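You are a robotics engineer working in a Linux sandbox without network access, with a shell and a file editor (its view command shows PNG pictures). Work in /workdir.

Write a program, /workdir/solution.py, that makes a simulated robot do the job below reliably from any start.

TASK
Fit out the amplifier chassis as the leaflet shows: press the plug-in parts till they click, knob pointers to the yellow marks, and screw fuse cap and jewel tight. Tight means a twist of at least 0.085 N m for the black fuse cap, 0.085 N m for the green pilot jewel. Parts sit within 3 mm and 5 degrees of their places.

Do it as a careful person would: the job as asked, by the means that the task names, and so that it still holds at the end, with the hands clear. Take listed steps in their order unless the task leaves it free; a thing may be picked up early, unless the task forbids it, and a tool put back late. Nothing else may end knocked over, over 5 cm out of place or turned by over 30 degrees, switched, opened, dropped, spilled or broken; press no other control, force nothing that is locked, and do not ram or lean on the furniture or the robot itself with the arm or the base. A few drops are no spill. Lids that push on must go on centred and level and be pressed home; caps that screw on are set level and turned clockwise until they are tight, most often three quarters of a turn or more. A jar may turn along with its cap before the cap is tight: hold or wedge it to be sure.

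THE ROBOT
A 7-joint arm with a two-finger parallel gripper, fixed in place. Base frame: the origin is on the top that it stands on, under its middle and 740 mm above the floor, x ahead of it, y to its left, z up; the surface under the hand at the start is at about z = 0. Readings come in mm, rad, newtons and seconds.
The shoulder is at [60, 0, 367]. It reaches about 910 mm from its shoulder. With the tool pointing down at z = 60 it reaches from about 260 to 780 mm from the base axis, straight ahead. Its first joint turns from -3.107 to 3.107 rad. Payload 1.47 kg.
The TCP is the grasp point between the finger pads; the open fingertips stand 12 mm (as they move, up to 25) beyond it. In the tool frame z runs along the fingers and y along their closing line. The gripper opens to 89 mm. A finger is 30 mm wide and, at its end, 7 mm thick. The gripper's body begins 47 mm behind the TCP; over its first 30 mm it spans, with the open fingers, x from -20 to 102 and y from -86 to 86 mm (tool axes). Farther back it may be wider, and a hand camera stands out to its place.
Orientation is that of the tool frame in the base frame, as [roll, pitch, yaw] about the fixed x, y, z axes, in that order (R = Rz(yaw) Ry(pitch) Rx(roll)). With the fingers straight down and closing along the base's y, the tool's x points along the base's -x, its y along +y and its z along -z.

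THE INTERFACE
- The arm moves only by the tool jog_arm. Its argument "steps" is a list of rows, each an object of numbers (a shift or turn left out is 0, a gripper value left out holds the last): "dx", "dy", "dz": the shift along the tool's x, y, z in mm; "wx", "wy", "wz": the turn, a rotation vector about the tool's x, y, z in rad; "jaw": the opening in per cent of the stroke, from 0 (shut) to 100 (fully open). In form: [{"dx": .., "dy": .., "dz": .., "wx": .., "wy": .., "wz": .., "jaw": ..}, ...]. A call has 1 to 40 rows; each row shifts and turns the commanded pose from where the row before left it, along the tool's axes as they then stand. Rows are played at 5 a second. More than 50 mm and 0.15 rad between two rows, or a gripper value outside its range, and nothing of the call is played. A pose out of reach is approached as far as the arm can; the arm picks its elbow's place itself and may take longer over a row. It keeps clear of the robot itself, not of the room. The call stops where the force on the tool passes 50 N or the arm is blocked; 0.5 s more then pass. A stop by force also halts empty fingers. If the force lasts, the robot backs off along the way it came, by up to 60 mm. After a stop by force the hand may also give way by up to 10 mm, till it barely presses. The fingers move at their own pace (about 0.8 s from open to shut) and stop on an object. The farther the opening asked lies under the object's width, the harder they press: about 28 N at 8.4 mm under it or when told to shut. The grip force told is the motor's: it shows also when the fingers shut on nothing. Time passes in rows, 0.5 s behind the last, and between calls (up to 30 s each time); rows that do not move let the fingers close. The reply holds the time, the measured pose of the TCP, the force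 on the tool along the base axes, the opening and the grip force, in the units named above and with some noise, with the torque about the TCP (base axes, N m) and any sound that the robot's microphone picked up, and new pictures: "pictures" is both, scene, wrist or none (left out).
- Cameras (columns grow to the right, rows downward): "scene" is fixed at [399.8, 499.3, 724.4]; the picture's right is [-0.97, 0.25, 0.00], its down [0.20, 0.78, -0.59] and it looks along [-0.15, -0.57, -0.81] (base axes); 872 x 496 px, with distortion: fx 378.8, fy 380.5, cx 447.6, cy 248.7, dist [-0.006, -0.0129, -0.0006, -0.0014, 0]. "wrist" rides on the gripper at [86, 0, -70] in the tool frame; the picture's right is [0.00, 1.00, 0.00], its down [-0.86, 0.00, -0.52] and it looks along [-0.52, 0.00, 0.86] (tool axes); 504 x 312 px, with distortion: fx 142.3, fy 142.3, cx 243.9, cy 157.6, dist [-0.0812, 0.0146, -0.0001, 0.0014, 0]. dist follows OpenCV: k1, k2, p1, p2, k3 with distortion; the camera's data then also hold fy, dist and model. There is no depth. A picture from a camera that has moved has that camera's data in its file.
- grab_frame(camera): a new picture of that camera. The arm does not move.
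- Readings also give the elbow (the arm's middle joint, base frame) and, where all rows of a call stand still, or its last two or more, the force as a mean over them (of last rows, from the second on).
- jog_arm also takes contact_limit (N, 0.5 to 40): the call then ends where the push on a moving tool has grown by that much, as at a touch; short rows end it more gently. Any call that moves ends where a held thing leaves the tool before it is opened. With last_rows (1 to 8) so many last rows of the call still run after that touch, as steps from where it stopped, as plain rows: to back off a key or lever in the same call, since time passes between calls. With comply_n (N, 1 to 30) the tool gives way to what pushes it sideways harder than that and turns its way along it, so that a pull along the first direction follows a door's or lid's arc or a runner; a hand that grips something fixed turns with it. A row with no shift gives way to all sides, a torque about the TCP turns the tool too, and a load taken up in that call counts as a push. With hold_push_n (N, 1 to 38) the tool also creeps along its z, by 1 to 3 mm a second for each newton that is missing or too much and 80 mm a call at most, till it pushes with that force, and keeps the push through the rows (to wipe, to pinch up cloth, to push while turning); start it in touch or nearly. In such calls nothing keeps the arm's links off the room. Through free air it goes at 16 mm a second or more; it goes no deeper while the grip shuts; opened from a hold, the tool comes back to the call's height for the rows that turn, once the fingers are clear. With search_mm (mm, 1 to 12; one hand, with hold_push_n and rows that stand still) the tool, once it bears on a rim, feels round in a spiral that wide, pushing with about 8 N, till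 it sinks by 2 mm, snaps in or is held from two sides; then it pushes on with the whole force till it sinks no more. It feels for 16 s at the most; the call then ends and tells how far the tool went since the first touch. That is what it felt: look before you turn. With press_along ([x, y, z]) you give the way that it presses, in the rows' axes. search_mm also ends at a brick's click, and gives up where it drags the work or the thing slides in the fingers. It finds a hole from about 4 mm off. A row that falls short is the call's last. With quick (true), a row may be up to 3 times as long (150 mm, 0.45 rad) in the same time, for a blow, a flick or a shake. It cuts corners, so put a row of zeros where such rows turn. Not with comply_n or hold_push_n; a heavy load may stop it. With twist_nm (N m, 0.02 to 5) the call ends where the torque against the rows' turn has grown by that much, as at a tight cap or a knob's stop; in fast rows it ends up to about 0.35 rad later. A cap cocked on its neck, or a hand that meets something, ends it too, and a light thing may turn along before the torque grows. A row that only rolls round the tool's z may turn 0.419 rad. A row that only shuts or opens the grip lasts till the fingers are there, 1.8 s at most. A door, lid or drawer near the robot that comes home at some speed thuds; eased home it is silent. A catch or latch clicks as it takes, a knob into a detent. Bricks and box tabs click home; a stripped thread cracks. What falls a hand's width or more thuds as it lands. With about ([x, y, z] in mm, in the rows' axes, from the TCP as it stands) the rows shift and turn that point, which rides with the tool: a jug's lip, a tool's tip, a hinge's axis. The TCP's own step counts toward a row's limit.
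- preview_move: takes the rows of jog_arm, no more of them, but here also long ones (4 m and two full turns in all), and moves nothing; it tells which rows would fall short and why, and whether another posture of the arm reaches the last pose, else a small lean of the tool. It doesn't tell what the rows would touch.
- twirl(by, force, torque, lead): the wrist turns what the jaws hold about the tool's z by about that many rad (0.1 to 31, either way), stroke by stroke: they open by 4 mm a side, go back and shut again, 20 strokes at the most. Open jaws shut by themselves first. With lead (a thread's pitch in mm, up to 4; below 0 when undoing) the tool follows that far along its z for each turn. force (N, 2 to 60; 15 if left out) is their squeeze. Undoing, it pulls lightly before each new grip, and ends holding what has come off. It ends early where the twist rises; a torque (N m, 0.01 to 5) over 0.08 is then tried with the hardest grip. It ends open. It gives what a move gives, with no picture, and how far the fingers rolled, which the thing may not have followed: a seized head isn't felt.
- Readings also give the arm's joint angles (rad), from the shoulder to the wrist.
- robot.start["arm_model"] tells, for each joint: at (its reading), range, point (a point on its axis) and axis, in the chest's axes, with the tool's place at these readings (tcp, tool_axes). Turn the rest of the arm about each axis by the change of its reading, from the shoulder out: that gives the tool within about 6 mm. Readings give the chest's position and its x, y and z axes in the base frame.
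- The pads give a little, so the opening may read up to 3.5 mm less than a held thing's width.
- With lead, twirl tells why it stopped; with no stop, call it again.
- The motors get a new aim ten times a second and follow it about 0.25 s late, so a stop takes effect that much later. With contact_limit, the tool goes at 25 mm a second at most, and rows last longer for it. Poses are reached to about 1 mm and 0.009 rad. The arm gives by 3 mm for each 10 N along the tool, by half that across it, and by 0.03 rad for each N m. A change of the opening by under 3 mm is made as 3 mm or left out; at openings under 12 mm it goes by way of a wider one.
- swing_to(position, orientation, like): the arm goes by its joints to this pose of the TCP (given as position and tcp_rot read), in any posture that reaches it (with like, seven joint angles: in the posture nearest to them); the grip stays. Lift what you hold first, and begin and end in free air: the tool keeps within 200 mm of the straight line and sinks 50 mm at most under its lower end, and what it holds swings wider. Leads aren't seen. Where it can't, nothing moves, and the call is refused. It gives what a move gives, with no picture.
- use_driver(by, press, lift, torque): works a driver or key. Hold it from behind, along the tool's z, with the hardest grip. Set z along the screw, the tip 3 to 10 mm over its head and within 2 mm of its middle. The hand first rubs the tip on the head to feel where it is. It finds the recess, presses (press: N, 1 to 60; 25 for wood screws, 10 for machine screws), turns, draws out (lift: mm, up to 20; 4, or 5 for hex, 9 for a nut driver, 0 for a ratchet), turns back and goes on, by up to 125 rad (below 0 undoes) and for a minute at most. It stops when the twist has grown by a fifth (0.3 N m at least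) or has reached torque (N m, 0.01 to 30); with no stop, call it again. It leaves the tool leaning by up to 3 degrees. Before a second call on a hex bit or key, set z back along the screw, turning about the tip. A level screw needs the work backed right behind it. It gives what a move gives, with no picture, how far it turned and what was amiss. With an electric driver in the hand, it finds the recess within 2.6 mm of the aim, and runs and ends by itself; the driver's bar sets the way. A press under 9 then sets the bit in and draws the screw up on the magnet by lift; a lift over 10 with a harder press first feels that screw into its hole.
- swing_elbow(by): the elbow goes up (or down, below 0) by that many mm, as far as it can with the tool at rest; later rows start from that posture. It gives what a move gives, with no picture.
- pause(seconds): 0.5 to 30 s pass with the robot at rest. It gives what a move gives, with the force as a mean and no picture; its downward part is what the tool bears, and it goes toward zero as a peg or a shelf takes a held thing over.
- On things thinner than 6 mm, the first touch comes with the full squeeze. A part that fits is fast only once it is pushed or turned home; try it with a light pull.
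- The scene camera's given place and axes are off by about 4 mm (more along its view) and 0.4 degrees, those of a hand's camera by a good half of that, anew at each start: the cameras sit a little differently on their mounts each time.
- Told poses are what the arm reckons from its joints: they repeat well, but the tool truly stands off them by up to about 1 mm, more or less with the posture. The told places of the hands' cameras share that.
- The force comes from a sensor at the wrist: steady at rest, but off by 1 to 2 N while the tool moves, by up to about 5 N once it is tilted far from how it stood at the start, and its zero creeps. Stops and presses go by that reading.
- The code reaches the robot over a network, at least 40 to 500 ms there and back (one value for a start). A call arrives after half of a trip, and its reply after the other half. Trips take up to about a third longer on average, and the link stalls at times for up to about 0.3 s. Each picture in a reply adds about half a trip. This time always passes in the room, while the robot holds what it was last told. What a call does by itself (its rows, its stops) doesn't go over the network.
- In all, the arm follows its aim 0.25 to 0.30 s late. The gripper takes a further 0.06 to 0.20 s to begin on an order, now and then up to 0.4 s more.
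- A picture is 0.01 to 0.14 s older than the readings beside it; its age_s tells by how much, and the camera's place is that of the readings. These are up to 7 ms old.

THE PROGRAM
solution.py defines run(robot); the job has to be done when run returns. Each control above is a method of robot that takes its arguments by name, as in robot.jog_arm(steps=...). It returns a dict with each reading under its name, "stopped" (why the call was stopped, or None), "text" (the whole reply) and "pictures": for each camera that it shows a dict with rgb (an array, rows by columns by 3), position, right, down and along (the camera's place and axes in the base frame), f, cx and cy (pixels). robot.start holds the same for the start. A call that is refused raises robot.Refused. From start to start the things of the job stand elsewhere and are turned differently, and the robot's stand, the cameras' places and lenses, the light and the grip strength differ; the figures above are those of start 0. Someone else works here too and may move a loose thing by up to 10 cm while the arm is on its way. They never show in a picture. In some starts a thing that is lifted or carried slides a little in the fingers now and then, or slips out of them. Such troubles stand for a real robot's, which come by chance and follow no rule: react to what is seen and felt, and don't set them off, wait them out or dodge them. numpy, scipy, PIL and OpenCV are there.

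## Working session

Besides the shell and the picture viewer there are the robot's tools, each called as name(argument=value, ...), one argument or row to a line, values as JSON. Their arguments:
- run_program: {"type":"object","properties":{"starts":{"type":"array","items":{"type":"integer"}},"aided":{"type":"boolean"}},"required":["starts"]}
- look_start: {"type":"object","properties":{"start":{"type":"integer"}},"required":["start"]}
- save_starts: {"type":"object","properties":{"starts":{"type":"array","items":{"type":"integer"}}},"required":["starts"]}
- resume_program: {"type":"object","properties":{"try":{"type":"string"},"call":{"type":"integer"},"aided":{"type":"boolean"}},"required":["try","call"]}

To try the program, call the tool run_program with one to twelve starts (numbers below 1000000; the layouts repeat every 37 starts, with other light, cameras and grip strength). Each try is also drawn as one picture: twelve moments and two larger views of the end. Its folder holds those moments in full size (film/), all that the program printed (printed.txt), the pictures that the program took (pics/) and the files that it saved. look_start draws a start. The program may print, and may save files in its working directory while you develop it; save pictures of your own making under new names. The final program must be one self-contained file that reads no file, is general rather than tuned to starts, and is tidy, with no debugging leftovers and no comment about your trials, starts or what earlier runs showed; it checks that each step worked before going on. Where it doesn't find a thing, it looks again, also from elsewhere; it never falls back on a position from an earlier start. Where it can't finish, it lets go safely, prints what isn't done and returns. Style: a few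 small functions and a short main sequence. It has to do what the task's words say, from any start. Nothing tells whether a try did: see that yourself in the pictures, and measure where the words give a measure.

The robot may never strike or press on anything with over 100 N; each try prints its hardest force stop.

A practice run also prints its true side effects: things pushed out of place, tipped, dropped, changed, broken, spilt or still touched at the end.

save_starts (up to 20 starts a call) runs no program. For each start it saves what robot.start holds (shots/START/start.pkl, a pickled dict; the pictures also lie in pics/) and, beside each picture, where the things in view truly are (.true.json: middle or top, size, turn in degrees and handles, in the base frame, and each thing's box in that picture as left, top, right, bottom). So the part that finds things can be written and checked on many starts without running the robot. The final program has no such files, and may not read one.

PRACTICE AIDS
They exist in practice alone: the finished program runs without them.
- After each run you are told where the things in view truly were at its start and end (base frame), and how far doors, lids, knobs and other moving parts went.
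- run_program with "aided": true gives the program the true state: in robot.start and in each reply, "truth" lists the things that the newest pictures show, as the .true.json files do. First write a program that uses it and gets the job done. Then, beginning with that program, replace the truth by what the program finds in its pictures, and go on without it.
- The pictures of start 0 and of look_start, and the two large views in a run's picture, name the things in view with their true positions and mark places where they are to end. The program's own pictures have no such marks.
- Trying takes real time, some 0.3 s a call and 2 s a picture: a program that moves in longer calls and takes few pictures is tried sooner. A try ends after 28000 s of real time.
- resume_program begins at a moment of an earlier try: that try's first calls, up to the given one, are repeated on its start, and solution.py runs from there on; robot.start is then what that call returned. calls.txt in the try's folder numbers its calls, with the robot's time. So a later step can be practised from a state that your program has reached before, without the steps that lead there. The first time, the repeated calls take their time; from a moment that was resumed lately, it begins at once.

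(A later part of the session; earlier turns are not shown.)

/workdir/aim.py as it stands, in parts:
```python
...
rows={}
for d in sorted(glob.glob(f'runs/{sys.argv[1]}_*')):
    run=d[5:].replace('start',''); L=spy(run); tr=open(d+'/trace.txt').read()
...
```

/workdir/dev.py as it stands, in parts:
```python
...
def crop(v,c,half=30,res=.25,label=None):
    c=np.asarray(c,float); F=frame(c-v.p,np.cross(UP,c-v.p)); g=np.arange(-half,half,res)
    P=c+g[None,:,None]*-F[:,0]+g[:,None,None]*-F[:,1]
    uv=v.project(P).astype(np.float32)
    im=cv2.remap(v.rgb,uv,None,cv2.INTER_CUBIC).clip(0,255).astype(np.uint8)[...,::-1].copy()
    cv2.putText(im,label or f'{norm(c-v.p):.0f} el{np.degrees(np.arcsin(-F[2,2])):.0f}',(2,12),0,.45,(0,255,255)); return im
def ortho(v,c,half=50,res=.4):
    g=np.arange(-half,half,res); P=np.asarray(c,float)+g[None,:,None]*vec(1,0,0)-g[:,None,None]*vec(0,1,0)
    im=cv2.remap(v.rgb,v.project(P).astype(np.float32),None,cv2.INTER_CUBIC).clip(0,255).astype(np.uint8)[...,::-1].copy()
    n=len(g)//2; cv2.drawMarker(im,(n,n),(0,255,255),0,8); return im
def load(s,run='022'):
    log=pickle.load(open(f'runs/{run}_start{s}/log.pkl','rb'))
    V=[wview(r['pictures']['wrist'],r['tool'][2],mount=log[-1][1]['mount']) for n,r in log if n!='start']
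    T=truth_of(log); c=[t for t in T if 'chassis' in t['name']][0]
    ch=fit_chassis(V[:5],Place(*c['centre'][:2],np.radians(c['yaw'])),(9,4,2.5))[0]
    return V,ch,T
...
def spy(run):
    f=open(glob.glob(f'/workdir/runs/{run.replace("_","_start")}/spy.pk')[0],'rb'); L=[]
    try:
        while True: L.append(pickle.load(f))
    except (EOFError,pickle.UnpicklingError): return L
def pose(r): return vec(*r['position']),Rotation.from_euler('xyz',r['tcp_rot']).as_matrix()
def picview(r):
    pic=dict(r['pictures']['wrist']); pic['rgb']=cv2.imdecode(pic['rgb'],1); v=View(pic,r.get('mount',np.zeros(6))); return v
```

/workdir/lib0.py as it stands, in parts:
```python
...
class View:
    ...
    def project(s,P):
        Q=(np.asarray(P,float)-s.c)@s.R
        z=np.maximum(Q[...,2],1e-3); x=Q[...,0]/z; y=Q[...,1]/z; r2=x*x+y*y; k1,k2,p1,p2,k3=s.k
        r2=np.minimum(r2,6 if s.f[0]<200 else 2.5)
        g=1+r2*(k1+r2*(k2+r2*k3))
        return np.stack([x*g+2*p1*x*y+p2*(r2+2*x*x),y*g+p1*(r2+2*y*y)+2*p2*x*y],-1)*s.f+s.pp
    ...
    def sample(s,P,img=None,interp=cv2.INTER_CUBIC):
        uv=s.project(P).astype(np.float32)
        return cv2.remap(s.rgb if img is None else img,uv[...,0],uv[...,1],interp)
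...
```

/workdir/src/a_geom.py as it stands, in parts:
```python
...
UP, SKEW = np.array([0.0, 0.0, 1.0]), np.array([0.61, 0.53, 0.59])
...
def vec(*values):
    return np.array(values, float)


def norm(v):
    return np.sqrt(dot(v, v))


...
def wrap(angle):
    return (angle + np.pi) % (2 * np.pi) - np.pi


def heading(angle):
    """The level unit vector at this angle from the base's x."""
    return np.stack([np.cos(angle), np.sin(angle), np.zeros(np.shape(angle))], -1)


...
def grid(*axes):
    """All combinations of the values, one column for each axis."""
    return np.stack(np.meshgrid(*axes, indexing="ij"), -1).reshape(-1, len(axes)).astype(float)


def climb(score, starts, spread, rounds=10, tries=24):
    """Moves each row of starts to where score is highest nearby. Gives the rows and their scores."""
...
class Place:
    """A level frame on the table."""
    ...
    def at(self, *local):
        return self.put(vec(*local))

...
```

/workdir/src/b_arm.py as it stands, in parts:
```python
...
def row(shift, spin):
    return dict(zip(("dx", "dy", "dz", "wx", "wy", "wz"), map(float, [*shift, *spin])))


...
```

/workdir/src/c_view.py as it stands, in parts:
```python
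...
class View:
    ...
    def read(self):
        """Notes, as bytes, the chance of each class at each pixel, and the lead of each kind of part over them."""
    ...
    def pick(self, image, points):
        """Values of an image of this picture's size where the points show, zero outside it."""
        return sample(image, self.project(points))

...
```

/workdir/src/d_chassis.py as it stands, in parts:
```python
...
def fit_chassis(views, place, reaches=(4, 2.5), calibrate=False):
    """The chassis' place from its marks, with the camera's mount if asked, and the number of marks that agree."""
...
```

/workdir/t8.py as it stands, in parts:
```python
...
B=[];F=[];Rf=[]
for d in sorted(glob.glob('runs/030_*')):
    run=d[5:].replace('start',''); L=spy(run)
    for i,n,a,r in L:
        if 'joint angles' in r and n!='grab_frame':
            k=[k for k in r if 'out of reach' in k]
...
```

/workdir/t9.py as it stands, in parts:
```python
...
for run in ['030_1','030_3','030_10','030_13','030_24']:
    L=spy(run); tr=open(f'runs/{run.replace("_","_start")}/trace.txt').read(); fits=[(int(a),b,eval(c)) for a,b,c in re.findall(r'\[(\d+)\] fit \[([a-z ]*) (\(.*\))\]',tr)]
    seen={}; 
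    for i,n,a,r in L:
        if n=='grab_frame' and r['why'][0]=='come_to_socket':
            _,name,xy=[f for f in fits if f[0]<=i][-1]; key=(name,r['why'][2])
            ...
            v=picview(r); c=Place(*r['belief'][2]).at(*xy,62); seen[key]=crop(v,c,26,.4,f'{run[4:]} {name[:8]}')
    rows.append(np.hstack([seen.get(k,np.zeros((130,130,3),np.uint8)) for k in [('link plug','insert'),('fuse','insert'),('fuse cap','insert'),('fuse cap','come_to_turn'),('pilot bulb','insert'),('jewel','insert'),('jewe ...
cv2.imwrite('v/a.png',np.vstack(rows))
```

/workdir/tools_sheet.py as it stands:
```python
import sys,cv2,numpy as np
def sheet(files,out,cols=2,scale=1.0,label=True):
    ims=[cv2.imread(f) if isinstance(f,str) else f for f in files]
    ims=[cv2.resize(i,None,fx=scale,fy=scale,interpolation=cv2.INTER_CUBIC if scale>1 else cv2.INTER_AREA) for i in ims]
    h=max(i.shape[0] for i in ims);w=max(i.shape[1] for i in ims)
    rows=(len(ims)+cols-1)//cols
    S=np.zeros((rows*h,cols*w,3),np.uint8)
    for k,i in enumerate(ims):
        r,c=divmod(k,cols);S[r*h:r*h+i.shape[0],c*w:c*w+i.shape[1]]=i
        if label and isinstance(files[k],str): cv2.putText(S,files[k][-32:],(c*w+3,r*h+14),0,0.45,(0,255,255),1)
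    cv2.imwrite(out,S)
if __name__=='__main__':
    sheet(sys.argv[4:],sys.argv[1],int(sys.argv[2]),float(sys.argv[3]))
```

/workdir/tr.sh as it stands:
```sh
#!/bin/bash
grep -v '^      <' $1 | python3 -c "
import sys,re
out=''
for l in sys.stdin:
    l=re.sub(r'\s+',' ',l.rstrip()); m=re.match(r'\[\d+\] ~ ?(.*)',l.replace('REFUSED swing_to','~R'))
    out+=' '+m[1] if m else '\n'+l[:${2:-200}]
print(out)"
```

```bash
cd /workdir; export OMP_NUM_THREADS=1 OPENBLAS_NUM_THREADS=1; cat > t10.py <<'E'
from dev import *
import re
out=[]
for d in sorted(glob.glob('runs/030_*')):
    run=d[5:].replace('start',''); L=spy(run); tr=open(d+'/trace.txt').read(); fits=[(int(a),b,eval(c)) for a,b,c in re.findall(r'\[(\d+)\] fit \[([a-z ]*) (\(.*\))\]',tr)]
    for i,n,a,r in L:
        if n=='grab_frame' and r['why'][0]=='come_to_socket' and r['why'][2]=='come_to_turn':
            _,name,xy=[f for f in fits if f[0]<=i][-1]
            if name!='knob': continue
            v=picview(r); ch=Place(*r['belief'][2]); c=ch.at(*xy,54.1+1.5+19)
            T=[t for t in r.get('truth',[]) if 'knob' in t['name'] and norm(vec(*t['centre'][:2])-c[:2])<8]
            ch2,m=fit_chassis([v],ch)
            if T: out.append((run,v,c,ch2.at(*xy,74.6),m,T[0]))
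            else: print(run,'no truth')
pickle.dump(out,open('/tmp/knobs.pk','wb'))
for run,v,c,c2,m,t in out: print(run,c,c2-c,m,t['centre'],t['yaw'],t.get('tilt'))
tile([ortho(v,c2,20,.2) for run,v,c,c2,m,t in out],'v/a.png',7)
E
python3 t10.py
```

```text
030_1 no truth
030_1 no truth
030_2 no truth
030_3 no truth
030_4 no truth
030_4 no truth
030_4 no truth
030_4 no truth
030_4 no truth
030_5 no truth
030_5 no truth
030_5 no truth
030_5 no truth
030_5 no truth
030_7 no truth
030_7 no truth
030_1 [194.81 240.23  74.6 ] [ 0.18 -0.61  0.  ] 15 [196.0, 240.0, 66.0] -68.0 0
030_1 [188.33 130.42  74.6 ] [ 0.14 -0.57  0.  ] 12 [190.0, 131.0, 66.0] -5.0 0
030_13 [175.91 228.48  74.6 ] [ 1.03 -0.07  0.  ] 11 [177.0, 228.0, 66.0] -125.0 0
030_13 [175.91 228.48  74.6 ] [0.83 0.07 0.  ] 10 [177.0, 228.0, 66.0] -87.0 0
030_18 [193.29 235.85  74.6 ] [0.17 0.23 0.  ] 15 [195.0, 236.0, 66.0] -172.0 0
030_18 [193.29 235.85  74.6 ] [-0.08 -0.33  0.  ] 13 [196.0, 236.0, 66.0] -90.0 0
030_18 [191.04 180.89  74.6 ] [-0.41  0.15  0.  ] 13 [193.0, 182.0, 66.0] -162.0 0
030_18 [188.79 125.94  74.6 ] [-0.71  0.07  0.  ] 8 [190.0, 127.0, 66.0] 104.0 0
030_2 [376.44  96.92  74.6 ] [-0.   -0.44  0.  ] 5 [377.0, 96.0, 66.0] -55.0 0
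030_2 [337.56  58.02  74.6 ] [ 0.82 -0.61  0.  ] 10 [339.0, 56.0, 66.0] -126.0 0
030_2 [298.67  19.12  74.6 ] [ 0.62 -0.03  0.  ] 17 [300.0, 18.0, 66.0] 88.0 0
030_2 [298.67  19.12  74.6 ] [ 0.31 -0.22  0.  ] 18 [300.0, 18.0, 66.0] -132.0 0
030_24 [202.74 286.53  74.6 ] [2.11 0.51 0.  ] 14 [205.0, 287.0, 66.0] -51.0 0
030_3 [401.75  52.31  74.6 ] [ 1.08 -0.39  0.  ] 12 [402.0, 50.0, 66.0] -95.0 0
030_3 [401.75  52.31  74.6 ] [ 1.22 -0.18  0.  ] 12 [402.0, 50.0, 66.0] -139.0 0
030_3 [364.06  12.25  74.6 ] [ 4.41 -1.92  0.  ] 17 [368.0, 10.0, 66.0] -158.0 0
030_3 [364.06  12.25  74.6 ] [ 4.47 -1.87  0.  ] 15 [368.0, 9.0, 66.0] -138.0 0
030_3 [364.06  12.25  74.6 ] [ 4.21 -1.57  0.  ] 15 [367.0, 10.0, 66.0] -124.0 0
030_3 [326.37 -27.8   74.6 ] [ 2.85 -0.45  0.  ] 16 [329.0, -30.0, 66.0] 176.0 0
030_3 [326.37 -27.8   74.6 ] [ 2.72 -0.36  0.  ] 16 [329.0, -29.0, 66.0] -139.0 0
030_4 [198.75 435.11  74.6 ] [4.64 1.84 0.  ] 14 [206.0, 437.0, 66.0] -37.0 0
030_4 [198.75 435.11  74.6 ] [4.91 1.8  0.  ] 10 [205.0, 436.0, 66.0] -97.0 0
030_4 [198.75 435.11  74.6 ] [4.9  1.85 0.  ] 11 [205.0, 437.0, 66.0] -102.0 0
030_4 [198.75 435.11  74.6 ] [4.46 1.63 0.  ] 10 [205.0, 436.0, 66.0] -102.0 0
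030_4 [198.75 435.11  74.6 ] [4.63 1.66 0.  ] 10 [205.0, 436.0, 66.0] -102.0 0
030_4 [198.75 435.11  74.6 ] [4.4  1.89 0.  ] 10 [205.0, 436.0, 66.0] -104.0 0
030_4 [198.75 435.11  74.6 ] [5.28 2.05 0.  ] 9 [206.0, 437.0, 66.0] -101.0 0
030_4 [198.75 435.11  74.6 ] [5.41 1.9  0.  ] 10 [206.0, 437.0, 66.0] -104.0 0
030_4 [227.8  284.88  74.6 ] [-0.41 -0.29  0.  ] 12 [229.0, 284.0, 66.0] -43.0 0
030_5 [199.65 278.96  74.6 ] [0. 0. 0.] 0 [197.0, 276.0, 63.0] 108.0 7
030_5 [199.65 278.96  74.6 ] [0. 0. 0.] 0 [201.0, 272.0, 63.0] 124.0 7
030_5 [199.65 278.96  74.6 ] [0. 0. 0.] 0 [197.0, 284.0, 63.0] 85.0 8
030_5 [199.65 278.96  74.6 ] [0. 0. 0.] 0 [197.0, 282.0, 63.0] 47.0 7
030_5 [199.65 278.96  74.6 ] [0. 0. 0.] 0 [197.0, 282.0, 63.0] 10.0 7
030_5 [206.62 175.17  74.6 ] [ 0.15 -0.63  0.  ] 11 [208.0, 176.0, 66.0] 89.0 0
030_7 [200.72 435.32  74.6 ] [2.99 1.4  0.  ] 11 [204.0, 436.0, 66.0] -137.0 0
030_7 [210.   332.01  74.6 ] [-0.2  -0.02  0.  ] 19 [210.0, 331.0, 66.0] -7.0 0
```

View /workdir/v/a.png

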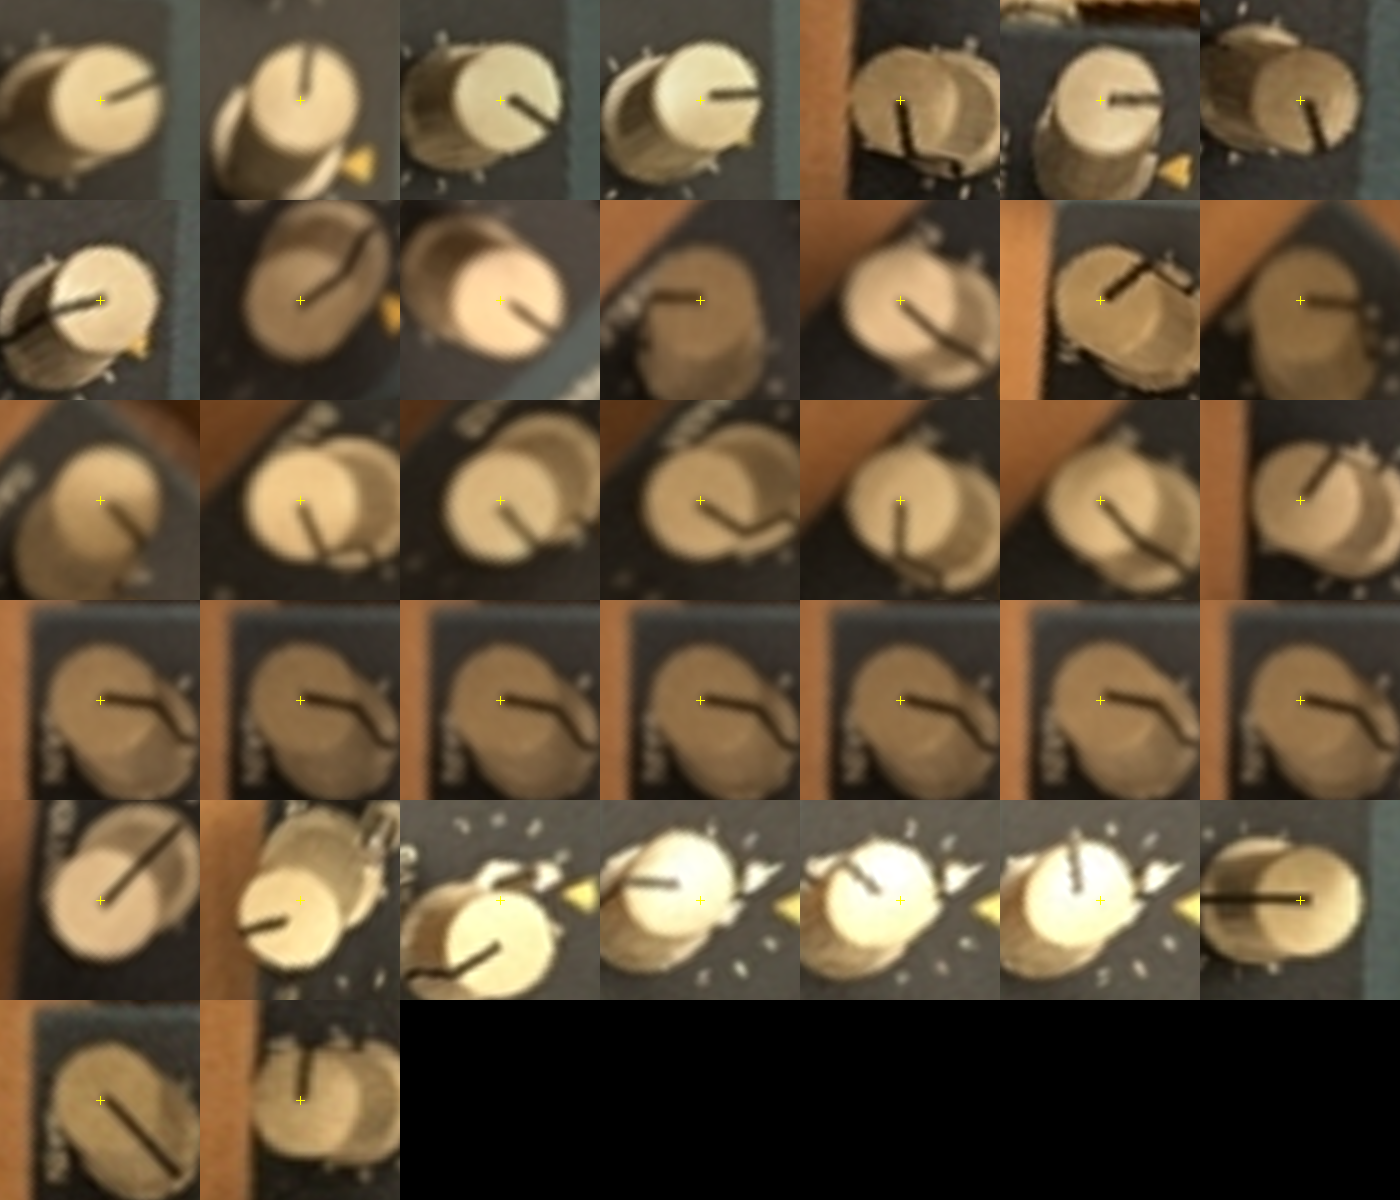

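```bash
cd /workdir; export OMP_NUM_THREADS=1 OPENBLAS_NUM_THREADS=1; cat > t11.py <<'E'
from dev import *
out=pickle.load(open('/tmp/knobs.pk','rb'))
def est(view,top,lo=2.5,hi=8.5,side=1.5):
        red = view.rgb[..., 0].astype(np.float32)
        def darkness(lines):
            along, across = heading(lines[..., 0]), heading(lines[..., 0] + np.pi / 2)
            middle = top + lines[..., 1:] * across
            points = middle[..., None, :] + np.linspace(lo, hi, 13)[:, None] * along[..., None, :]
            left, line, right = (view.pick(red, points + offset * across[..., None, :]) for offset in (-side, 0, side))
            return (1 - line / np.maximum(np.minimum(left, right), 1)).clip(-0.2).mean(-1)
        lines = grid(np.radians(np.arange(0, 360, 3)), np.arange(-2.5, 2.6, 0.25))
        best, contrast = climb(darkness, lines[[darkness(lines).argmax()]], vec(0.04, 0.2))
        return best[0],contrast[0]
def est2(view,top,lo=1.5,hi=9):
    a,c=est(view,top); red=cv2.resize(view.rgb[...,1].astype(np.float32),None,fx=4,fy=4,interpolation=cv2.INTER_CUBIC)
    along,across=heading(a[0]),heading(a[0]+np.pi/2); s=np.linspace(lo,hi,16); u=np.linspace(-2,2,21)
    P=top+a[1]*across+s[:,None,None]*along+u[:,None]*across
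    I=sample(red,(view.project(P)+.5)*4-.5); base=np.linspace(I[:,0],I[:,-1],21).T; D=np.maximum(1-I/base-.05,0)**2
    w=D.sum(1); x=D@u/(w+1e-9); k=np.polyfit(s,x,1,w=np.sqrt(w)); return a[0]+k[0]
for z in (0,1,2):
  E=[]
  for run,v,c,c2,m,t in out:
    if not m: continue
    top=c2+z*UP; row=[]
    for lo,hi,side in((2.5,8.5,1.5),(2,9,1.5),(1.5,9.5,1.5),(2,9,2)):
        a,k=est(v,top,lo,hi,side); row.append(np.degrees(wrap(a[0]-np.radians(t['yaw']+90))))
    row+=[np.degrees(wrap(est2(v,top,*b)-np.radians(t['yaw']+90))) for b in((1.5,9),(2.5,8.5))]
    E.append(row+[k,a[1]])
  E=np.array(E); print(z,E.mean(0),E.std(0),np.abs(E).max(0),E[:,-2].min())
  if z==1: print(E)
E
python3 t11.py
```

```text
0 [0.42 0.41 0.49 0.71 0.35 0.23 0.4  0.12] [1.05 1.02 1.04 1.2  0.89 0.93 0.1  0.65] [2.43 2.48 2.26 3.31 2.11 2.08 0.62 1.56] 0.24676592648029327
1 [0.3  0.38 0.41 0.58 0.31 0.22 0.4  0.03] [1.06 1.1  1.14 1.21 0.91 0.96 0.1  0.56] [2.86 3.11 2.65 3.56 2.27 2.19 0.62 1.24] 0.24536675214767456
[[ 1.96  1.56  1.6  -1.26  1.68  2.19  0.36 -0.27]
 [-1.14 -2.   -2.16 -2.65 -1.46 -1.4   0.29 -0.08]
 [-0.59 -0.28 -0.24  0.12 -0.29 -0.69  0.51  1.06]
 [ 0.31  0.27  0.24  0.27 -0.02 -0.06  0.48  0.44]
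 [ 0.56  0.21  0.55 -0.81  0.39  0.12  0.62  0.7 ]
 [-0.39  1.36  0.62  1.01  0.61 -0.05  0.43 -0.67]
 [-1.77 -1.44 -1.96 -1.75 -1.38 -1.03  0.58  0.65]
 [ 0.26  0.09  0.82 -0.14 -0.07 -0.4   0.51  0.19]
 [-0.52 -0.31  0.1  -0.01 -0.17 -0.4   0.32 -0.71]
 [-1.18 -1.17 -0.7   1.21 -1.48 -1.62  0.31  0.45]
 [ 0.63  1.39  2.24  0.93  0.71  0.31  0.28  0.2 ]
 [-0.24 -0.06 -0.28  0.13 -0.49 -0.38  0.38 -0.12]
 [ 0.08  0.31 -0.38  0.52 -0.15 -0.75  0.56 -0.99]
 [-0.42 -0.61 -1.23  0.21 -0.45 -0.16  0.28 -0.67]
 [ 2.86  3.11  2.65  3.56  2.27  1.85  0.25 -0.14]
 [ 1.66  1.93  1.56  1.81  1.63  1.63  0.3   0.24]
 [-0.05 -0.28 -0.08 -0.79 -0.06 -0.33  0.26 -0.06]
 [ 0.21  0.66  1.09  1.03  0.48  0.16  0.32 -0.11]
 [ 0.89  1.41  2.21  1.32  1.14  0.86  0.32  0.69]
 [-1.11 -0.58 -0.21 -0.54 -0.59 -0.91  0.37  0.47]
 [ 1.52  1.38  1.5   2.56  1.52  1.87  0.34 -0.59]
 [-0.17 -0.21  0.11  0.29 -0.28 -0.61  0.41  0.13]
 [ 1.22  0.93  1.03  1.35  0.99  1.3   0.42  0.29]
 [ 1.23  0.9   1.21  0.96  0.93  0.95  0.41 -0.03]
 [ 2.22  2.2   1.98  2.2   1.8   1.65  0.41  0.  ]
 [ 0.39  0.77  0.2   0.89  0.58  0.92  0.43  0.06]
 [ 1.09  0.71  0.14  0.28  0.34  0.5   0.42  0.77]
 [ 0.88  0.86  0.99  1.29  0.91  0.77  0.43  0.07]
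 [ 0.42  0.58  0.32  1.06  0.35  0.2   0.45 -1.24]
 [-1.36 -1.33 -1.13  1.14 -0.09 -0.19  0.57  0.02]
 [-0.08 -0.19 -0.04  0.82  0.14  0.28  0.5   1.01]
 [ 0.37  0.12  0.22  1.49  0.56  0.5   0.4  -0.85]]
2 [ 0.28  0.32  0.32  0.37  0.33  0.25  0.4  -0.07] [1.23 1.14 1.12 1.27 0.98 1.07 0.1  0.8 ] [3.11 2.62 2.52 3.12 2.3  2.69 0.61 1.63] 0.24371682107448578
```

```bash
cd /workdir; export OMP_NUM_THREADS=1 OPENBLAS_NUM_THREADS=1; cat > t12.py <<'E'
from dev import *
L=spy(sys.argv[1]); a,b=int(sys.argv[2]),int(sys.argv[3])
for i,n,g,r in L:
    if a<=i<=b and 'position' in r:
        p,R=pose(r); print(i,n[:5],len(g.get('steps',[])),p,f'yaw{np.degrees(np.arctan2(R[1,0],R[0,0])):.1f} t{np.degrees(np.arccos(-R[2,2])):.1f}',r['contact_force'],r['ft_torque'],r['opening'],r['grasp_force'],(r.get('stopped') or '')[:30],r.get('heard',''))
E
grep -n "tighten" runs/030_start3/trace.txt; python3 t12.py 030_3 520 590; cat pl1.py; cat runs/030_start3/printed.txt | tail
```

```text
128:[401] ~tighten
183:[562] ~tighten
520 jog_a 2 [ 239.1 -122.   131.5] yaw89.9 t0.0 [0.1, 0.2, 0.4] [-0.07, -0.01, 0.02] 36.3 0.1  
521 jog_a 11 [ 238.9 -121.9   90.3] yaw90.4 t0.1 [0.4, 0.3, 0.5] [-0.09, 0.04, 0.02] 36.3 0.1  
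522 jog_a 1 [ 239.2 -121.5   89.8] yaw90.4 t0.1 [0.8, 0.9, 0.3] [-0.06, 0.0, 0.02] 24.5 27.8  
523 jog_a 25 [ 239.9 -122.8   89.5] yaw-24.4 t0.8 [2.7, 0.4, 3.7] [-0.06, 0.01, 0.04] 24.5 27.9  
524 jog_a 1 [ 239.9 -122.9   89.4] yaw-24.3 t0.7 [0.0, 0.3, 0.3] [-0.1, 0.0, 0.02] 36.3 0.0  
525 jog_a 18 [ 238.  -120.5   88.8] yaw89.8 t0.4 [0.0, 0.2, 0.5] [-0.09, -0.01, 0.01] 36.3 0.1  
526 jog_a 1 [ 239.1 -120.6   89.1] yaw90.3 t0.4 [2.5, 0.6, 0.5] [-0.07, -0.04, 0.02] 24.8 27.4  
527 jog_a 25 [ 241.2 -123.4   88.5] yaw-24.2 t0.4 [2.6, -0.4, 6.3] [0.03, -0.11, 0.02] 24.5 28.1  
528 jog_a 1 [ 241.  -123.3   88.5] yaw-24.3 t0.3 [0.1, 0.3, 0.5] [-0.09, 0.01, 0.01] 36.3 0.1  
529 jog_a 18 [ 238.4 -120.7   88. ] yaw89.6 t0.4 [0.0, 0.1, 0.3] [-0.06, 0.0, 0.02] 36.3 0.2  
530 jog_a 1 [ 239.1 -121.1   88.3] yaw89.6 t0.4 [2.8, -0.8, 0.4] [-0.06, -0.04, 0.03] 23.9 27.5  
531 jog_a 25 [ 239.9 -122.9   88. ] yaw-24.6 t0.4 [2.8, -1.1, 6.9] [-0.28, 0.02, 0.02] 23.2 28.2  
532 jog_a 1 [ 239.8 -122.8   87.9] yaw-24.8 t0.4 [0.1, 0.2, 0.5] [-0.07, 0.01, 0.0] 36.3 0.1  
533 jog_a 18 [ 238.3 -120.3   87.6] yaw90.0 t0.1 [-0.1, 0.2, 0.4] [-0.08, -0.01, 0.01] 36.3 0.1  
534 jog_a 1 [ 239.1 -120.5   87.9] yaw90.0 t0.0 [2.6, 0.3, 0.3] [-0.03, -0.06, 0.02] 24.8 28.0  
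535 jog_a 25 [ 241.1 -123.6   87.6] yaw-24.3 t0.0 [2.4, -2.5, 2.6] [0.03, -0.16, 0.01] 24.8 27.6  
536 jog_a 1 [ 241.  -123.6   87.5] yaw-24.3 t0.0 [-0.2, 0.3, 0.4] [-0.09, -0.04, 0.02] 36.9 0.1  
537 jog_a 18 [ 237.7 -120.    87.6] yaw89.9 t0.0 [0.1, 0.2, 0.5] [-0.09, 0.0, 0.02] 36.9 0.1  
538 jog_a 1 [ 238.9 -120.1   87.7] yaw90.0 t0.2 [2.9, 0.6, 0.5] [-0.1, -0.02, 0.03] 23.2 27.6  
539 jog_a 25 [ 241.9 -123.6   87.4] yaw-24.5 t0.3 [4.6, -2.1, 2.4] [-0.04, -0.12, 0.04] 23.2 27.6  
540 jog_a 1 [ 241.8 -123.6   87.3] yaw-24.5 t0.4 [-0.1, 0.0, 0.5] [-0.05, -0.02, 0.03] 36.3 0.2  
541 jog_a 18 [ 237.  -119.8   87.7] yaw90.0 t0.2 [0.1, 0.1, 0.5] [-0.07, 0.0, 0.03] 36.3 0.0  
542 jog_a 1 [ 238.9 -119.8   87.9] yaw90.1 t0.1 [4.9, 1.1, 0.4] [-0.07, -0.07, 0.05] 24.8 27.5  
543 jog_a 25 [ 241.4 -123.7   87.6] yaw-24.4 t0.3 [4.1, -1.6, 4.9] [0.01, -0.13, 0.02] 24.8 28.0  
544 jog_a 1 [ 241.3 -123.7   87.6] yaw-24.4 t0.3 [0.0, 0.2, 0.2] [-0.07, -0.01, 0.02] 36.9 0.0  
545 jog_a 18 [ 236.5 -119.9   87.7] yaw90.0 t0.4 [0.2, 0.2, 0.5] [-0.07, 0.01, 0.02] 36.9 0.0  
546 jog_a 1 [ 238.9 -119.8   87.9] yaw90.0 t0.2 [5.0, 1.2, 0.4] [-0.04, -0.12, 0.04] 23.6 27.6  
547 jog_a 25 [ 241.6 -123.7   87.4] yaw-24.6 t0.5 [3.4, -3.4, 1.4] [0.14, -0.1, 0.03] 23.2 28.2  
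548 jog_a 1 [ 241.6 -123.7   87.4] yaw-24.5 t0.5 [-0.2, 0.2, 0.5] [-0.07, -0.04, 0.01] 36.3 0.1  
549 jog_a 18 [ 236.5 -119.9   87.9] yaw89.9 t0.3 [-0.2, 0.2, 0.6] [-0.06, -0.04, 0.03] 36.3 0.1  
550 jog_a 1 [ 239.  -120.1   88.4] yaw90.0 t0.2 [5.6, 1.2, 0.5] [-0.05, -0.14, 0.03] 24.8 27.8  
551 jog_a 25 [ 241.6 -123.7   88.2] yaw-24.4 t0.4 [5.9, -1.3, 2.3] [0.01, -0.12, 0.02] 24.8 28.0  
552 jog_a 1 [ 241.5 -123.7   88.1] yaw-24.4 t0.3 [-0.1, 0.1, 0.5] [-0.07, -0.02, 0.0] 36.9 0.1  
553 jog_a 18 [ 235.4 -120.    88. ] yaw89.7 t0.4 [-0.2, 0.0, 0.3] [-0.05, -0.03, 0.02] 36.9 0.3  
554 jog_a 1 [ 238.9 -119.9   88.3] yaw89.8 t0.1 [6.9, 0.8, 0.4] [-0.07, -0.13, 0.02] 23.9 27.5  
555 jog_a 25 [ 241.6 -123.8   88.2] yaw-24.7 t0.6 [8.2, -1.9, 5.4] [-0.14, -0.18, 0.0] 23.2 28.1  
556 jog_a 1 [ 241.6 -123.7   88.2] yaw-24.6 t0.6 [-0.2, 0.3, 0.6] [-0.08, -0.03, 0.02] 36.3 0.0  
557 jog_a 18 [ 235.4 -120.1   88. ] yaw89.6 t0.6 [-0.1, 0.1, 0.2] [-0.06, -0.01, 0.02] 36.3 0.1  
558 jog_a 1 [ 239.2 -120.4   88.2] yaw90.0 t0.2 [8.0, 1.1, 0.8] [-0.02, -0.12, 0.03] 24.8 28.0  
559 jog_a 25 [ 240.2 -120.7   88.1] yaw58.4 t0.2 [0.1, 0.5, 1.1] [-0.05, -0.03, -0.01] 24.8 27.5 stopped in row 8: the torque g 
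560 jog_a 1 [ 240.2 -120.7   88.1] yaw58.4 t0.2 [-0.3, 0.0, 0.6] [-0.05, -0.05, 0.01] 36.9 0.1  
561 jog_a 6 [ 239.3 -121.8   89.6] yaw90.2 t0.1 [0.0, 0.0, 0.5] [-0.03, -0.02, 0.02] 36.9 0.1  
562 jog_a 1 [ 239.2 -121.8   89.6] yaw90.2 t0.1 [-0.3, 0.3, 0.7] [-0.07, -0.01, 0.01] 24.8 27.4  
563 jog_a 3 [ 239.2 -121.8   89.5] yaw89.3 t0.1 [-0.1, 0.1, 0.5] [-0.01, -0.04, 0.07] 24.8 27.5  
564 jog_a 3 [ 239.2 -121.8   89.5] yaw88.1 t0.1 [0.2, 0.5, 0.6] [-0.06, -0.01, 0.08] 24.8 27.4  
565 jog_a 3 [ 239.3 -121.8   89.5] yaw87.0 t0.2 [0.4, 0.2, 0.7] [-0.04, 0.02, 0.08] 24.8 28.2  
566 jog_a 3 [ 239.3 -121.8   89.5] yaw85.6 t0.3 [0.0, -0.1, 0.7] [-0.05, -0.01, 0.1] 24.8 27.9  
567 jog_a 3 [ 239.4 -121.8   89.5] yaw84.8 t0.3 [0.1, 0.0, 0.9] [-0.07, -0.01, 0.09] 24.8 27.9  
568 jog_a 3 [ 239.3 -121.8   89.5] yaw83.4 t0.2 [-0.1, -0.1, 0.7] [-0.04, -0.02, 0.12] 24.5 28.0  
569 jog_a 3 [ 239.3 -121.8   89.5] yaw82.5 t0.3 [-0.3, 0.0, 0.7] [-0.05, -0.05, 0.12] 24.5 28.0  
570 jog_a 3 [ 239.3 -121.8   89.5] yaw81.2 t0.3 [-0.1, -0.1, 0.5] [-0.05, 0.01, 0.12] 24.5 27.4  
571 jog_a 3 [ 239.3 -121.9   89.5] yaw79.8 t0.3 [0.1, -0.1, 0.7] [-0.05, 0.03, 0.08] 24.5 28.3  
572 jog_a 3 [ 239.3 -121.8   89.5] yaw79.0 t0.3 [-0.1, 0.1, 0.8] [-0.05, -0.03, 0.09] 24.5 27.8  
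573 jog_a 3 [ 239.3 -121.9   89.5] yaw77.8 t0.3 [-0.1, 0.0, 0.7] [-0.05, 0.0, 0.06] 24.5 27.4  
574 jog_a 3 [ 239.3 -121.9   89.5] yaw76.6 t0.3 [0.0, 0.3, 0.8] [-0.08, 0.01, 0.07] 23.9 27.5  
575 jog_a 3 [ 239.4 -121.9   89.5] yaw75.2 t0.3 [0.2, 0.2, 0.7] [-0.05, -0.03, 0.04] 23.9 28.5  
576 jog_a 3 [ 239.3 -122.    89.5] yaw74.2 t0.3 [-0.1, 0.0, 0.6] [-0.1, -0.02, 0.04] 23.9 28.2  
577 jog_a 3 [ 239.4 -122.    89.5] yaw73.0 t0.3 [0.2, -0.1, 0.6] [-0.04, -0.01, -0.04] 23.6 27.6  
578 jog_a 3 [ 239.4 -122.    89.5] yaw71.9 t0.4 [0.0, 0.2, 0.5] [-0.03, -0.03, -0.03] 23.6 27.4  
579 jog_a 3 [ 239.4 -122.    89.5] yaw70.8 t0.4 [-0.1, -0.3, 0.3] [-0.04, -0.01, 0.14] 23.6 27.7  
580 jog_a 3 [ 239.4 -122.    89.5] yaw69.6 t0.4 [0.2, -0.3, 0.4] [-0.05, 0.0, 0.13] 23.6 27.5  
581 jog_a 3 [ 239.4 -122.    89.5] yaw68.8 t0.3 [0.2, -0.4, 0.4] [0.0, 0.02, 0.14] 23.2 28.2  
582 jog_a 3 [ 239.4 -122.1   89.5] yaw67.2 t0.3 [0.0, -0.1, 0.4] [-0.05, -0.01, 0.13] 23.2 28.0  
583 jog_a 3 [ 239.4 -122.1   89.5] yaw66.4 t0.4 [-0.1, 0.1, 0.5] [-0.05, -0.01, 0.11] 23.2 27.7  
584 jog_a 3 [ 239.5 -122.1   89.5] yaw64.9 t0.3 [-0.1, -0.3, 0.3] [-0.02, 0.0, 0.11] 23.2 27.3  
585 jog_a 3 [ 239.5 -122.1   89.5] yaw64.1 t0.3 [-0.2, 0.0, 0.3] [-0.06, -0.02, 0.13] 23.2 27.8  
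586 jog_a 3 [ 239.5 -122.1   89.5] yaw62.9 t0.3 [-0.1, -0.2, 0.3] [-0.07, -0.03, 0.15] 23.2 28.2  
587 jog_a 1 [ 239.4 -122.1   89.4] yaw62.4 t0.3 [0.0, 0.0, 0.3] [-0.03, -0.01, 0.02] 36.3 0.1  
588 jog_a 9 [ 238.8 -122.1  132.3] yaw62.4 t0.3 [0.0, 0.0, 0.4] [-0.03, 0.0, 0.02] 36.3 0.0  
589 jog_a 5 [ 236.8 -121.6  235.2] yaw62.4 t0.3 [-0.1, 0.1, 0.5] [-0.06, -0.02, 0.02] 36.3 0.0  
590 jog_a 1 [ 236.7 -121.6  235. ] yaw62.4 t0.3 [-0.1, 0.0, 0.4] [-0.03, -0.02, 0.02] 0.0 20.4  
from dev import *
class R0: start=pickle.load(open(sorted(glob.glob('shots/*/start.pkl'))[0],'rb'))
arm=Arm(R0)
def world(s):
    f=f'data/{s}_bench.pk'
    if not os.path.exists(f):
        V,ch,T=data(s); V=V[1:2]+[v for v in V[2:] if abs(v.p[2]-245)<=26]
        for v in V: v.read()
        pickle.dump(Bench(V,ch),open(f,'wb'))
    return pickle.load(open(f,'rb')),labs(s)[0]
def desc(h,R): return ('end' if abs(h.R[2,1])>.8 else f'l{np.degrees(np.arccos(-h.R[2,2])):.0f}')+f't{np.degrees(np.arccos(-R[2,2])):.0f}r{np.degrees(h.tilt):.0f}'
SEATS={OUTPUT_VALVE:(OUTPUTS,53.5),RECTIFIER_VALVE:([RECTIFIER],53.5),CAPACITOR:(CLAMPS,51.6),PREAMP_VALVE:(PREAMPS,52.4),CAN:(PREAMPS,51.1),LINK_PLUG:([LINK],52.5),CARTRIDGE:([FUSE],51.5),FUSE_CAP:([FUSE],60),BULB:([PILOT],52.1),JEWEL:([PILOT],57),KNOB:(SHAFTS,54.1)}
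if __name__=='__main__':
  for s in (STARTS[int(sys.argv[1])::2] if len(sys.argv)==2 else map(int,sys.argv[2:])):
    b,P=world(s); out=[]; t0=time.time(); done=[]; whim=lambda:0
    for k in KINDS:
        for p,xy in zip(sorted([p for p in P if p.kind is k],key=lambda p:-p.axis[2]),SEATS[k][0]):
            foot=b.chassis.at(*xy,SEATS[k][1])
            P.remove(p); solids=b.solids+b.sockets+[c for x in P+done for c in x.solids()]; near=solids+STAND
            done.append(Part(k,foot+UP*k.length/2))
            if p.axis[2]>.98:
                p.axis=UP; w=plan_fit(arm,p,foot,near,whim)
                if w:
                    h=w[0]
                    if h.R[2,2]>-.99 or abs(h.shift)>3: out.append(f'{k.name[:8]}:L{np.degrees(np.arcsin(h.R[2,0])):.0f}s{h.shift}')
                    continue
                out.append(f'NOFIT')
            spots=b.free_spots(p.middle,solids); a=plan_move(arm,p,True,spots,near,whim); c=plan_move(arm,p,False,spots,near,whim) if a[0]>4 else (np.inf,)
            if a[0]>4 or out[-1:]==['NOFIT']: out.append(f'{k.name[:6]}{np.degrees(np.arccos(p.axis[2])):.0f}:'+'/'.join(f'{x[0]:.1f}'+(desc(x[1],x[2][1]) if x[0]<99 else '') for x in (a,c)))
            if a[0]<99 and not plan_fit(arm,a[4],foot,near,whim): out.append('NOFIT2'+k.name)
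    print(s,f'{time.time()-t0:.0f}s',*out,flush=True)
Trouble with the knob: the arm the force on the tool passed its limit at 115 N (the readings are from after the stop); the commanded pose is now the measured one.
Trouble with the jewel: the jewel doesn't enter its socket.
Not done: output valve, output valve, rectifier valve, capacitor, capacitor, preamp valve, preamp valve, preamp valve, screening can, screening can, screening can
```

```bash
cd /workdir; for d in runs/030_*; do echo -n "${d#runs/030_start}: "; ./tr.sh $d/trace.txt 400 | grep -A1 -E "take <(link|fuse \[|pilot)" | grep -oE "^\[[0-9]+\] take <[a-z]*|\(lean [-0-9]*| insert.*|!!.*" | tr '\n' ' ' | sed 's/ R / /g; s/ R / /g' | cut -c1-700; echo; done; ./tr.sh runs/029_start6/trace.txt 400 | grep -oE "take <[a-z]*| insert.*|!!.*" | tr '\n' ' '| sed 's/take/\ntake/g' | cut -c1-250 | head -24
```

```text
1: [202] take <link (lean -0  insert sh1.4 T7.7 search 3 [-3.1 -0.3 -3.1] -0.1/9 -0.7/16 snap -4.1/12 [235] take <fuse (lean -14  insert sh1.0 T16.5 search 3 [-1.1 -0.7 -0.1] press T0.4 0.4/6 0.1/14 [371] take <pilot (lean -14  insert sh1.3 T11.4 search 3 [0.6 2. 0.1] -0.2/8 press T3.1 2.7/6 2.4/11 1.7/17 1.5/24(d2.0) 1.4/31(d1.9) 1.3/39(d1.9) 1.3/47(d1.9) 

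10: [58] take <link (lean -0  insert sh0.0 T7.8 search 3 [ 0.9 -6. -2.5] 0.2/7 0.1/15 -0.1/22 -0.4/26(d1.8) press T8.1 !! feel_top the link plug is not in its socket [156] take <fuse (lean -22  insert sh0.8 T18.6 search 3 [ -2.8 0.9 -18.2] press T-1.5 -1.7/6 -2.0/14 [766] take <pilot (lean -0  insert sh0.2 T12.1 search 3 [ -3. 0.2 -11.3] snap 

13: [178] take <link (lean -0  insert sh1.1 T6.5 search 3 [-1.3 -1.5 -1.7] 0.0/10 -0.2/20 -2.1/16 snap -3.5/21 [212] take <fuse (lean -14  insert sh0.8 T17.1 search 3 [ 0.5 -2.4 -0.3] press T-0.3 -0.7/7 -0.8/12 -0.8/15 [605] take <pilot (lean -14  insert sh0.1 T9.7 search 3 [ 1.2 -1.2 0.2] -0.2/9 press T2.1 1.8/7 1.6/12 1.2/19(d1.5) 1.1/26(d2.2) snap 0.1/30(d2.2) 

18: [58] take <link (lean -0  insert sh0.0 T7.7 search 3 [-1.3 -1.4 -3.9] -0.1/10 -1.7/12 snap -2.9/18 [90] take <fuse (lean -0  insert sh0.0 T18.1 search 3 [ -0.4 0.2 -16.8] press T0.3 0.2/8 0.0/17 [353] take <pilot (lean -14  insert sh0.0 T8.7 search 3 [ 0.2 3.5 -0.1] -0.3/8 press T2.4 1.9/6 1.5/12 0.7/17(d2.2) 0.6/23(d2.2) 0.6/32(d2.0) 0.5/40(d2.0) 0.5/48(d2.1) 

2: [60] take <link (lean -0  insert sh0.0 T6.8 search 3 [ 0.9 -0.9 -1.4] 0.0/8 -0.2/16 -0.9/20 snap -3.7/17 [92] take <fuse (lean -0 !! take there is no free way for the arm [102] take <fuse (lean -0  insert sh0.0 T17.7 search 3 [-0.5 -1.5 -0.3] press T0.5 0.3/7 0.0/16 [196] take <pilot (lean -0  insert sh0.0 T4.8 -1.4/0 -1.8/5 -1.9/9 press T2.1 1.9/7 1.7/12 1.5/21 1.3/30 snap 0.3/36 

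24: [60] take <link (lean -0  insert sh0.4 T5.7 -0.5/5 -1.5/11 -2.5/15 snap -5.1/13 [90] take <fuse (lean -22  insert sh0.0 T17.1 search 3 [-0.6 0.6 -0.8] press T-0.3 -0.1/15 [749] take <pilot (lean -14  insert sh0.2 T4.7 -1.9/0 -3.1/4 -3.2/8 press T1.7 1.4/6 1.0/11(d1.8) snap 0.2/15(d1.8) 

3: [240] take <link (lean -0  insert sh0.0 T8.6 search 3 [ 0.6 1.5 -1.3] T8.1 search 5 [-0.4 2.5 -2.3] -0.6/16(d1.8) snap -2.8/14(d2.3) [273] take <fuse (lean -0  insert sh0.0 T18.2 search 3 [ -1. 3.3 -18.6] press T0.8 0.6/7 0.4/15 [425] take <pilot (lean -0  insert sh1.1 T2.3 -0.2/7 press T2.4 2.0/7 1.7/15 snap 0.5/19 

4: [61] take <link (lean -0  insert sh1.4 T5.6 -0.1/6 -1.5/11 -2.2/15 snap -5.1/12 [91] take <fuse (lean -14  insert sh2.0 T17.9 search 3 [-1.6 0.7 -0.3] press T0.7 0.5/8 0.4/18 [301] take <pilot (lean -14  insert sh1.8 T1.6 -0.1/6 -0.2/10 press T2.5 2.2/6 1.9/13 1.4/20 snap 0.6/25 

5: [258] take <link (lean -0  insert sh0.0 T7.5 search 3 [-0.7 6.8 -2. ] 0.0/8 -0.8/15 -1.6/20 snap -4.2/17 [291] take <fuse (lean -0  insert sh0.0 T9.5 press T-4.5 !! feel_top the fuse is not in its socket [557] take <pilot (lean -0  insert sh1.7 T11.1 search 3 [ 1.7 -2. 0.1] -0.3/11 press T2.1 1.8/8 1.6/19 1.5/23 snap 0.5/29 

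7: [160] take <link (lean -0  insert sh0.0 T7.7 search 3 [-1.1 4.3 -3.1] 0.0/7 -0.2/14 -0.9/19 snap -4.1/15 [213] take <fuse (lean -14  insert sh0.0 T18.2 search 3 [-2.8 -3. -9.4] press T-5.0 !! feel_top the fuse is not in its socket [428] take <pilot (lean -14  insert sh0.2 T11.5 search 3 [-3.2 -1.7 0. ] -0.3/5 -0.5/8 press T1.8 1.5/6 1.5/13 snap 0.5/17 


take <output  insert [output valve (-68, 65)] 
take <output  insert [output valve (-3, 65)] 
take <rectifier 
take <rectifier  insert [rectifier valve (64, 65)] 
take <capacitor  insert [capacitor (22, -4)] 
take <capacitor  insert [capacitor (87, -4)] 
take <preamp  insert [preamp valve (-155, -2)] 
take <preamp  insert [preamp valve (-100, -2)] 
take <preamp 
take <preamp 
take <preamp  insert [preamp valve (-45, -2)] 
take <screening  insert [screening can (-155, -2)] 
take <screening  insert [screening can (-100, -2)] 
take <screening 
take <screening !! examine the screening can is not where it was seen !! examine the screening can is not where it was seen !! examine the screening can is not where it was seen !! examine the screening can is not where it was seen 
take <screening  insert [screening can (-45, -2)] 
take <link  insert [link plug (152, -10)] 
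take <fuse  insert [fuse (152, -70)] 
take <fuse 
take <fuse  insert [fuse cap (152, -70)] !! screw the fuse cap doesn't 
take the thread !! examine the fuse cap is not where it was seen !! fetch no fuse cap is to be seen !! fetch no fuse cap is to be seen !! fetch no fuse cap is to be seen !! fetch no fuse cap is to be seen !! fetch no fuse cap is to be seen !! fetch n
```

```bash
cd /workdir; export OMP_NUM_THREADS=1 OPENBLAS_NUM_THREADS=1; grep -H "!!" runs/030_*/trace.txt | sed 's/runs.030_start//; s/.trace.txt//' | grep -v LIMIT | cut -c1-130; cat > t13.py <<'E'
from dev import *
import re
ims=[]
for d in sorted(glob.glob(f'runs/{sys.argv[1]}_*')):
    run=d[5:].replace('start',''); tr=open(d+'/trace.txt').read()
    ev=[(int(a),b) for a,b in re.findall(r'\[(\d+)\] !! take the ([a-z ]*) has moved',tr)]
    if not ev: continue
    L=spy(run)
    for j,name in ev:
        take=[m for m in re.findall(r'\[(\d+)\] take <([a-z ]*) \[([^\]]*)\] (up|\[[^\]]*\])',tr) if int(m[0])<j][-1]
        c=vec(*map(float,take[2].split())); r=[r for i,n,a,r in L if i==j and n=='grab_frame'][0]
        print(run,j,name,c,take[3],[(t['centre'],t.get('tilt')) for t in r.get('truth',[]) if t['name'].endswith(name)])
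        ims.append(crop(picview(r),c,50,.4,f'{run} {name}'))
tile(ims,'v/a.png',5)
E
python3 t13.py 030
```

```text
1:[345] !! come_to_turn the fingers met something at the fuse cap
1:[354] !! come_to_turn the fingers met something at the fuse cap
1:[363] !! come_to_turn the fingers met something at the fuse cap
1:[499] !! screw the jewel jams
1:[505] !! come_to_turn the fingers met something at the jewel
1:[528] !! screw the jewel jams
10:[88] !! feel_top the link plug is not in its socket
10:[98] !! examine the link plug is not where it was seen
10:[149] !! fetch no link plug is to be seen
13:[304] !! come_to_turn the fingers met something at the fuse cap
13:[313] !! come_to_turn the fingers met something at the fuse cap
18:[168] !! insert the fuse cap doesn't enter its socket
18:[746] !! take the fingers didn't get the knob
18:[769] !! examine the knob is not where it was seen
18:[832] !! take the knob has moved
2:[93] !! take there is no free way for the arm
2:[150] !! examine the fuse cap can't be made out
2:[169] !! examine the fuse cap can't be made out
2:[189] !! examine the fuse cap can't be made out
2:[318] !! screw the jewel doesn't take the thread
2:[335] !! examine the jewel is not where it was seen
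2:[403] !! examine the jewel is not where it was seen
2:[707] !! align the knob is not in its socket
2:[714] !! examine the knob is not where it was seen
2:[752] !! survey the chassis is not to be found
24:[182] !! come_to_turn the fingers met something at the fuse cap
24:[191] !! come_to_turn the fingers met something at the fuse cap
3:[169] !! come_to_socket the arm the force on the tool passed its limit at 115 N (the readings are from after the stop); the comm
3:[480] !! insert the jewel doesn't enter its socket
4:[157] !! take the fuse cap has moved
4:[600] !! align the knob doesn't follow
4:[656] !! pointer the knob's pointer doesn't show
4:[659] !! pointer the knob's pointer doesn't show
4:[691] !! pointer the knob's pointer doesn't show
4:[694] !! pointer the knob's pointer doesn't show
4:[697] !! pointer the knob's pointer doesn't show
4:[732] !! come_to_socket the arm the force on the tool passed its limit at 143 N (the readings are from after the stop); the comm
4:[744] !! come_to_turn the fingers met something at the knob
4:[759] !! come_to_turn the fingers met something at the knob
5:[85] !! come_to_turn the fingers met something at the knob
5:[116] !! come_to_turn the fingers met something at the knob
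5:[129] !! come_to_turn the fingers met something at the knob
5:[243] !! pointer the knob's pointer doesn't show
5:[246] !! pointer the knob's pointer doesn't show
5:[249] !! pointer the knob's pointer doesn't show
5:[314] !! feel_top the fuse is not in its socket
5:[321] !! examine the fuse is not where it was seen
5:[369] !! fetch no fuse is to be seen
5:[678] !! screw the jewel doesn't take the thread
5:[693] !! examine the jewel is not where it was seen
5:[756] !! take the jewel has moved
7:[143] !! come_to_turn the fingers met something at the knob
7:[150] !! pointer the knob's pointer doesn't show
7:[153] !! pointer the knob's pointer doesn't show
7:[235] !! feel_top the fuse is not in its socket
7:[242] !! examine the fuse is not where it was seen
7:[293] !! fetch no fuse is to be seen
7:[311] !! put there is no free way for the arm
7:[337] !! put there is no free way for the arm
7:[419] !! examine the fuse cap can't be made out
7:[473] !! take the jewel has moved
7:[756] !! pointer the knob's pointer doesn't show
7:[759] !! pointer the knob's pointer doesn't show
7:[762] !! pointer the knob's pointer doesn't show
030_18 832 knob [169.4 293.7  12.8] [-0.64, -0.75, -0.16] [([195.0, 236.0, 65.0], 0), ([167.0, 292.0, 12.0], 98), ([191.0, 126.0, 65.0], 0), ([193.0, 181.0, 65.0], 0)]
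030_4 157 fuse cap [ 94.1 485.6  10.3] [-0.9, -0.44, 0.0] []
030_5 756 jewel [198.9 106.7  71.1] [0.39, -0.53, 0.76] []
030_7 473 jewel [197.9 -86.   32.5] up []
```

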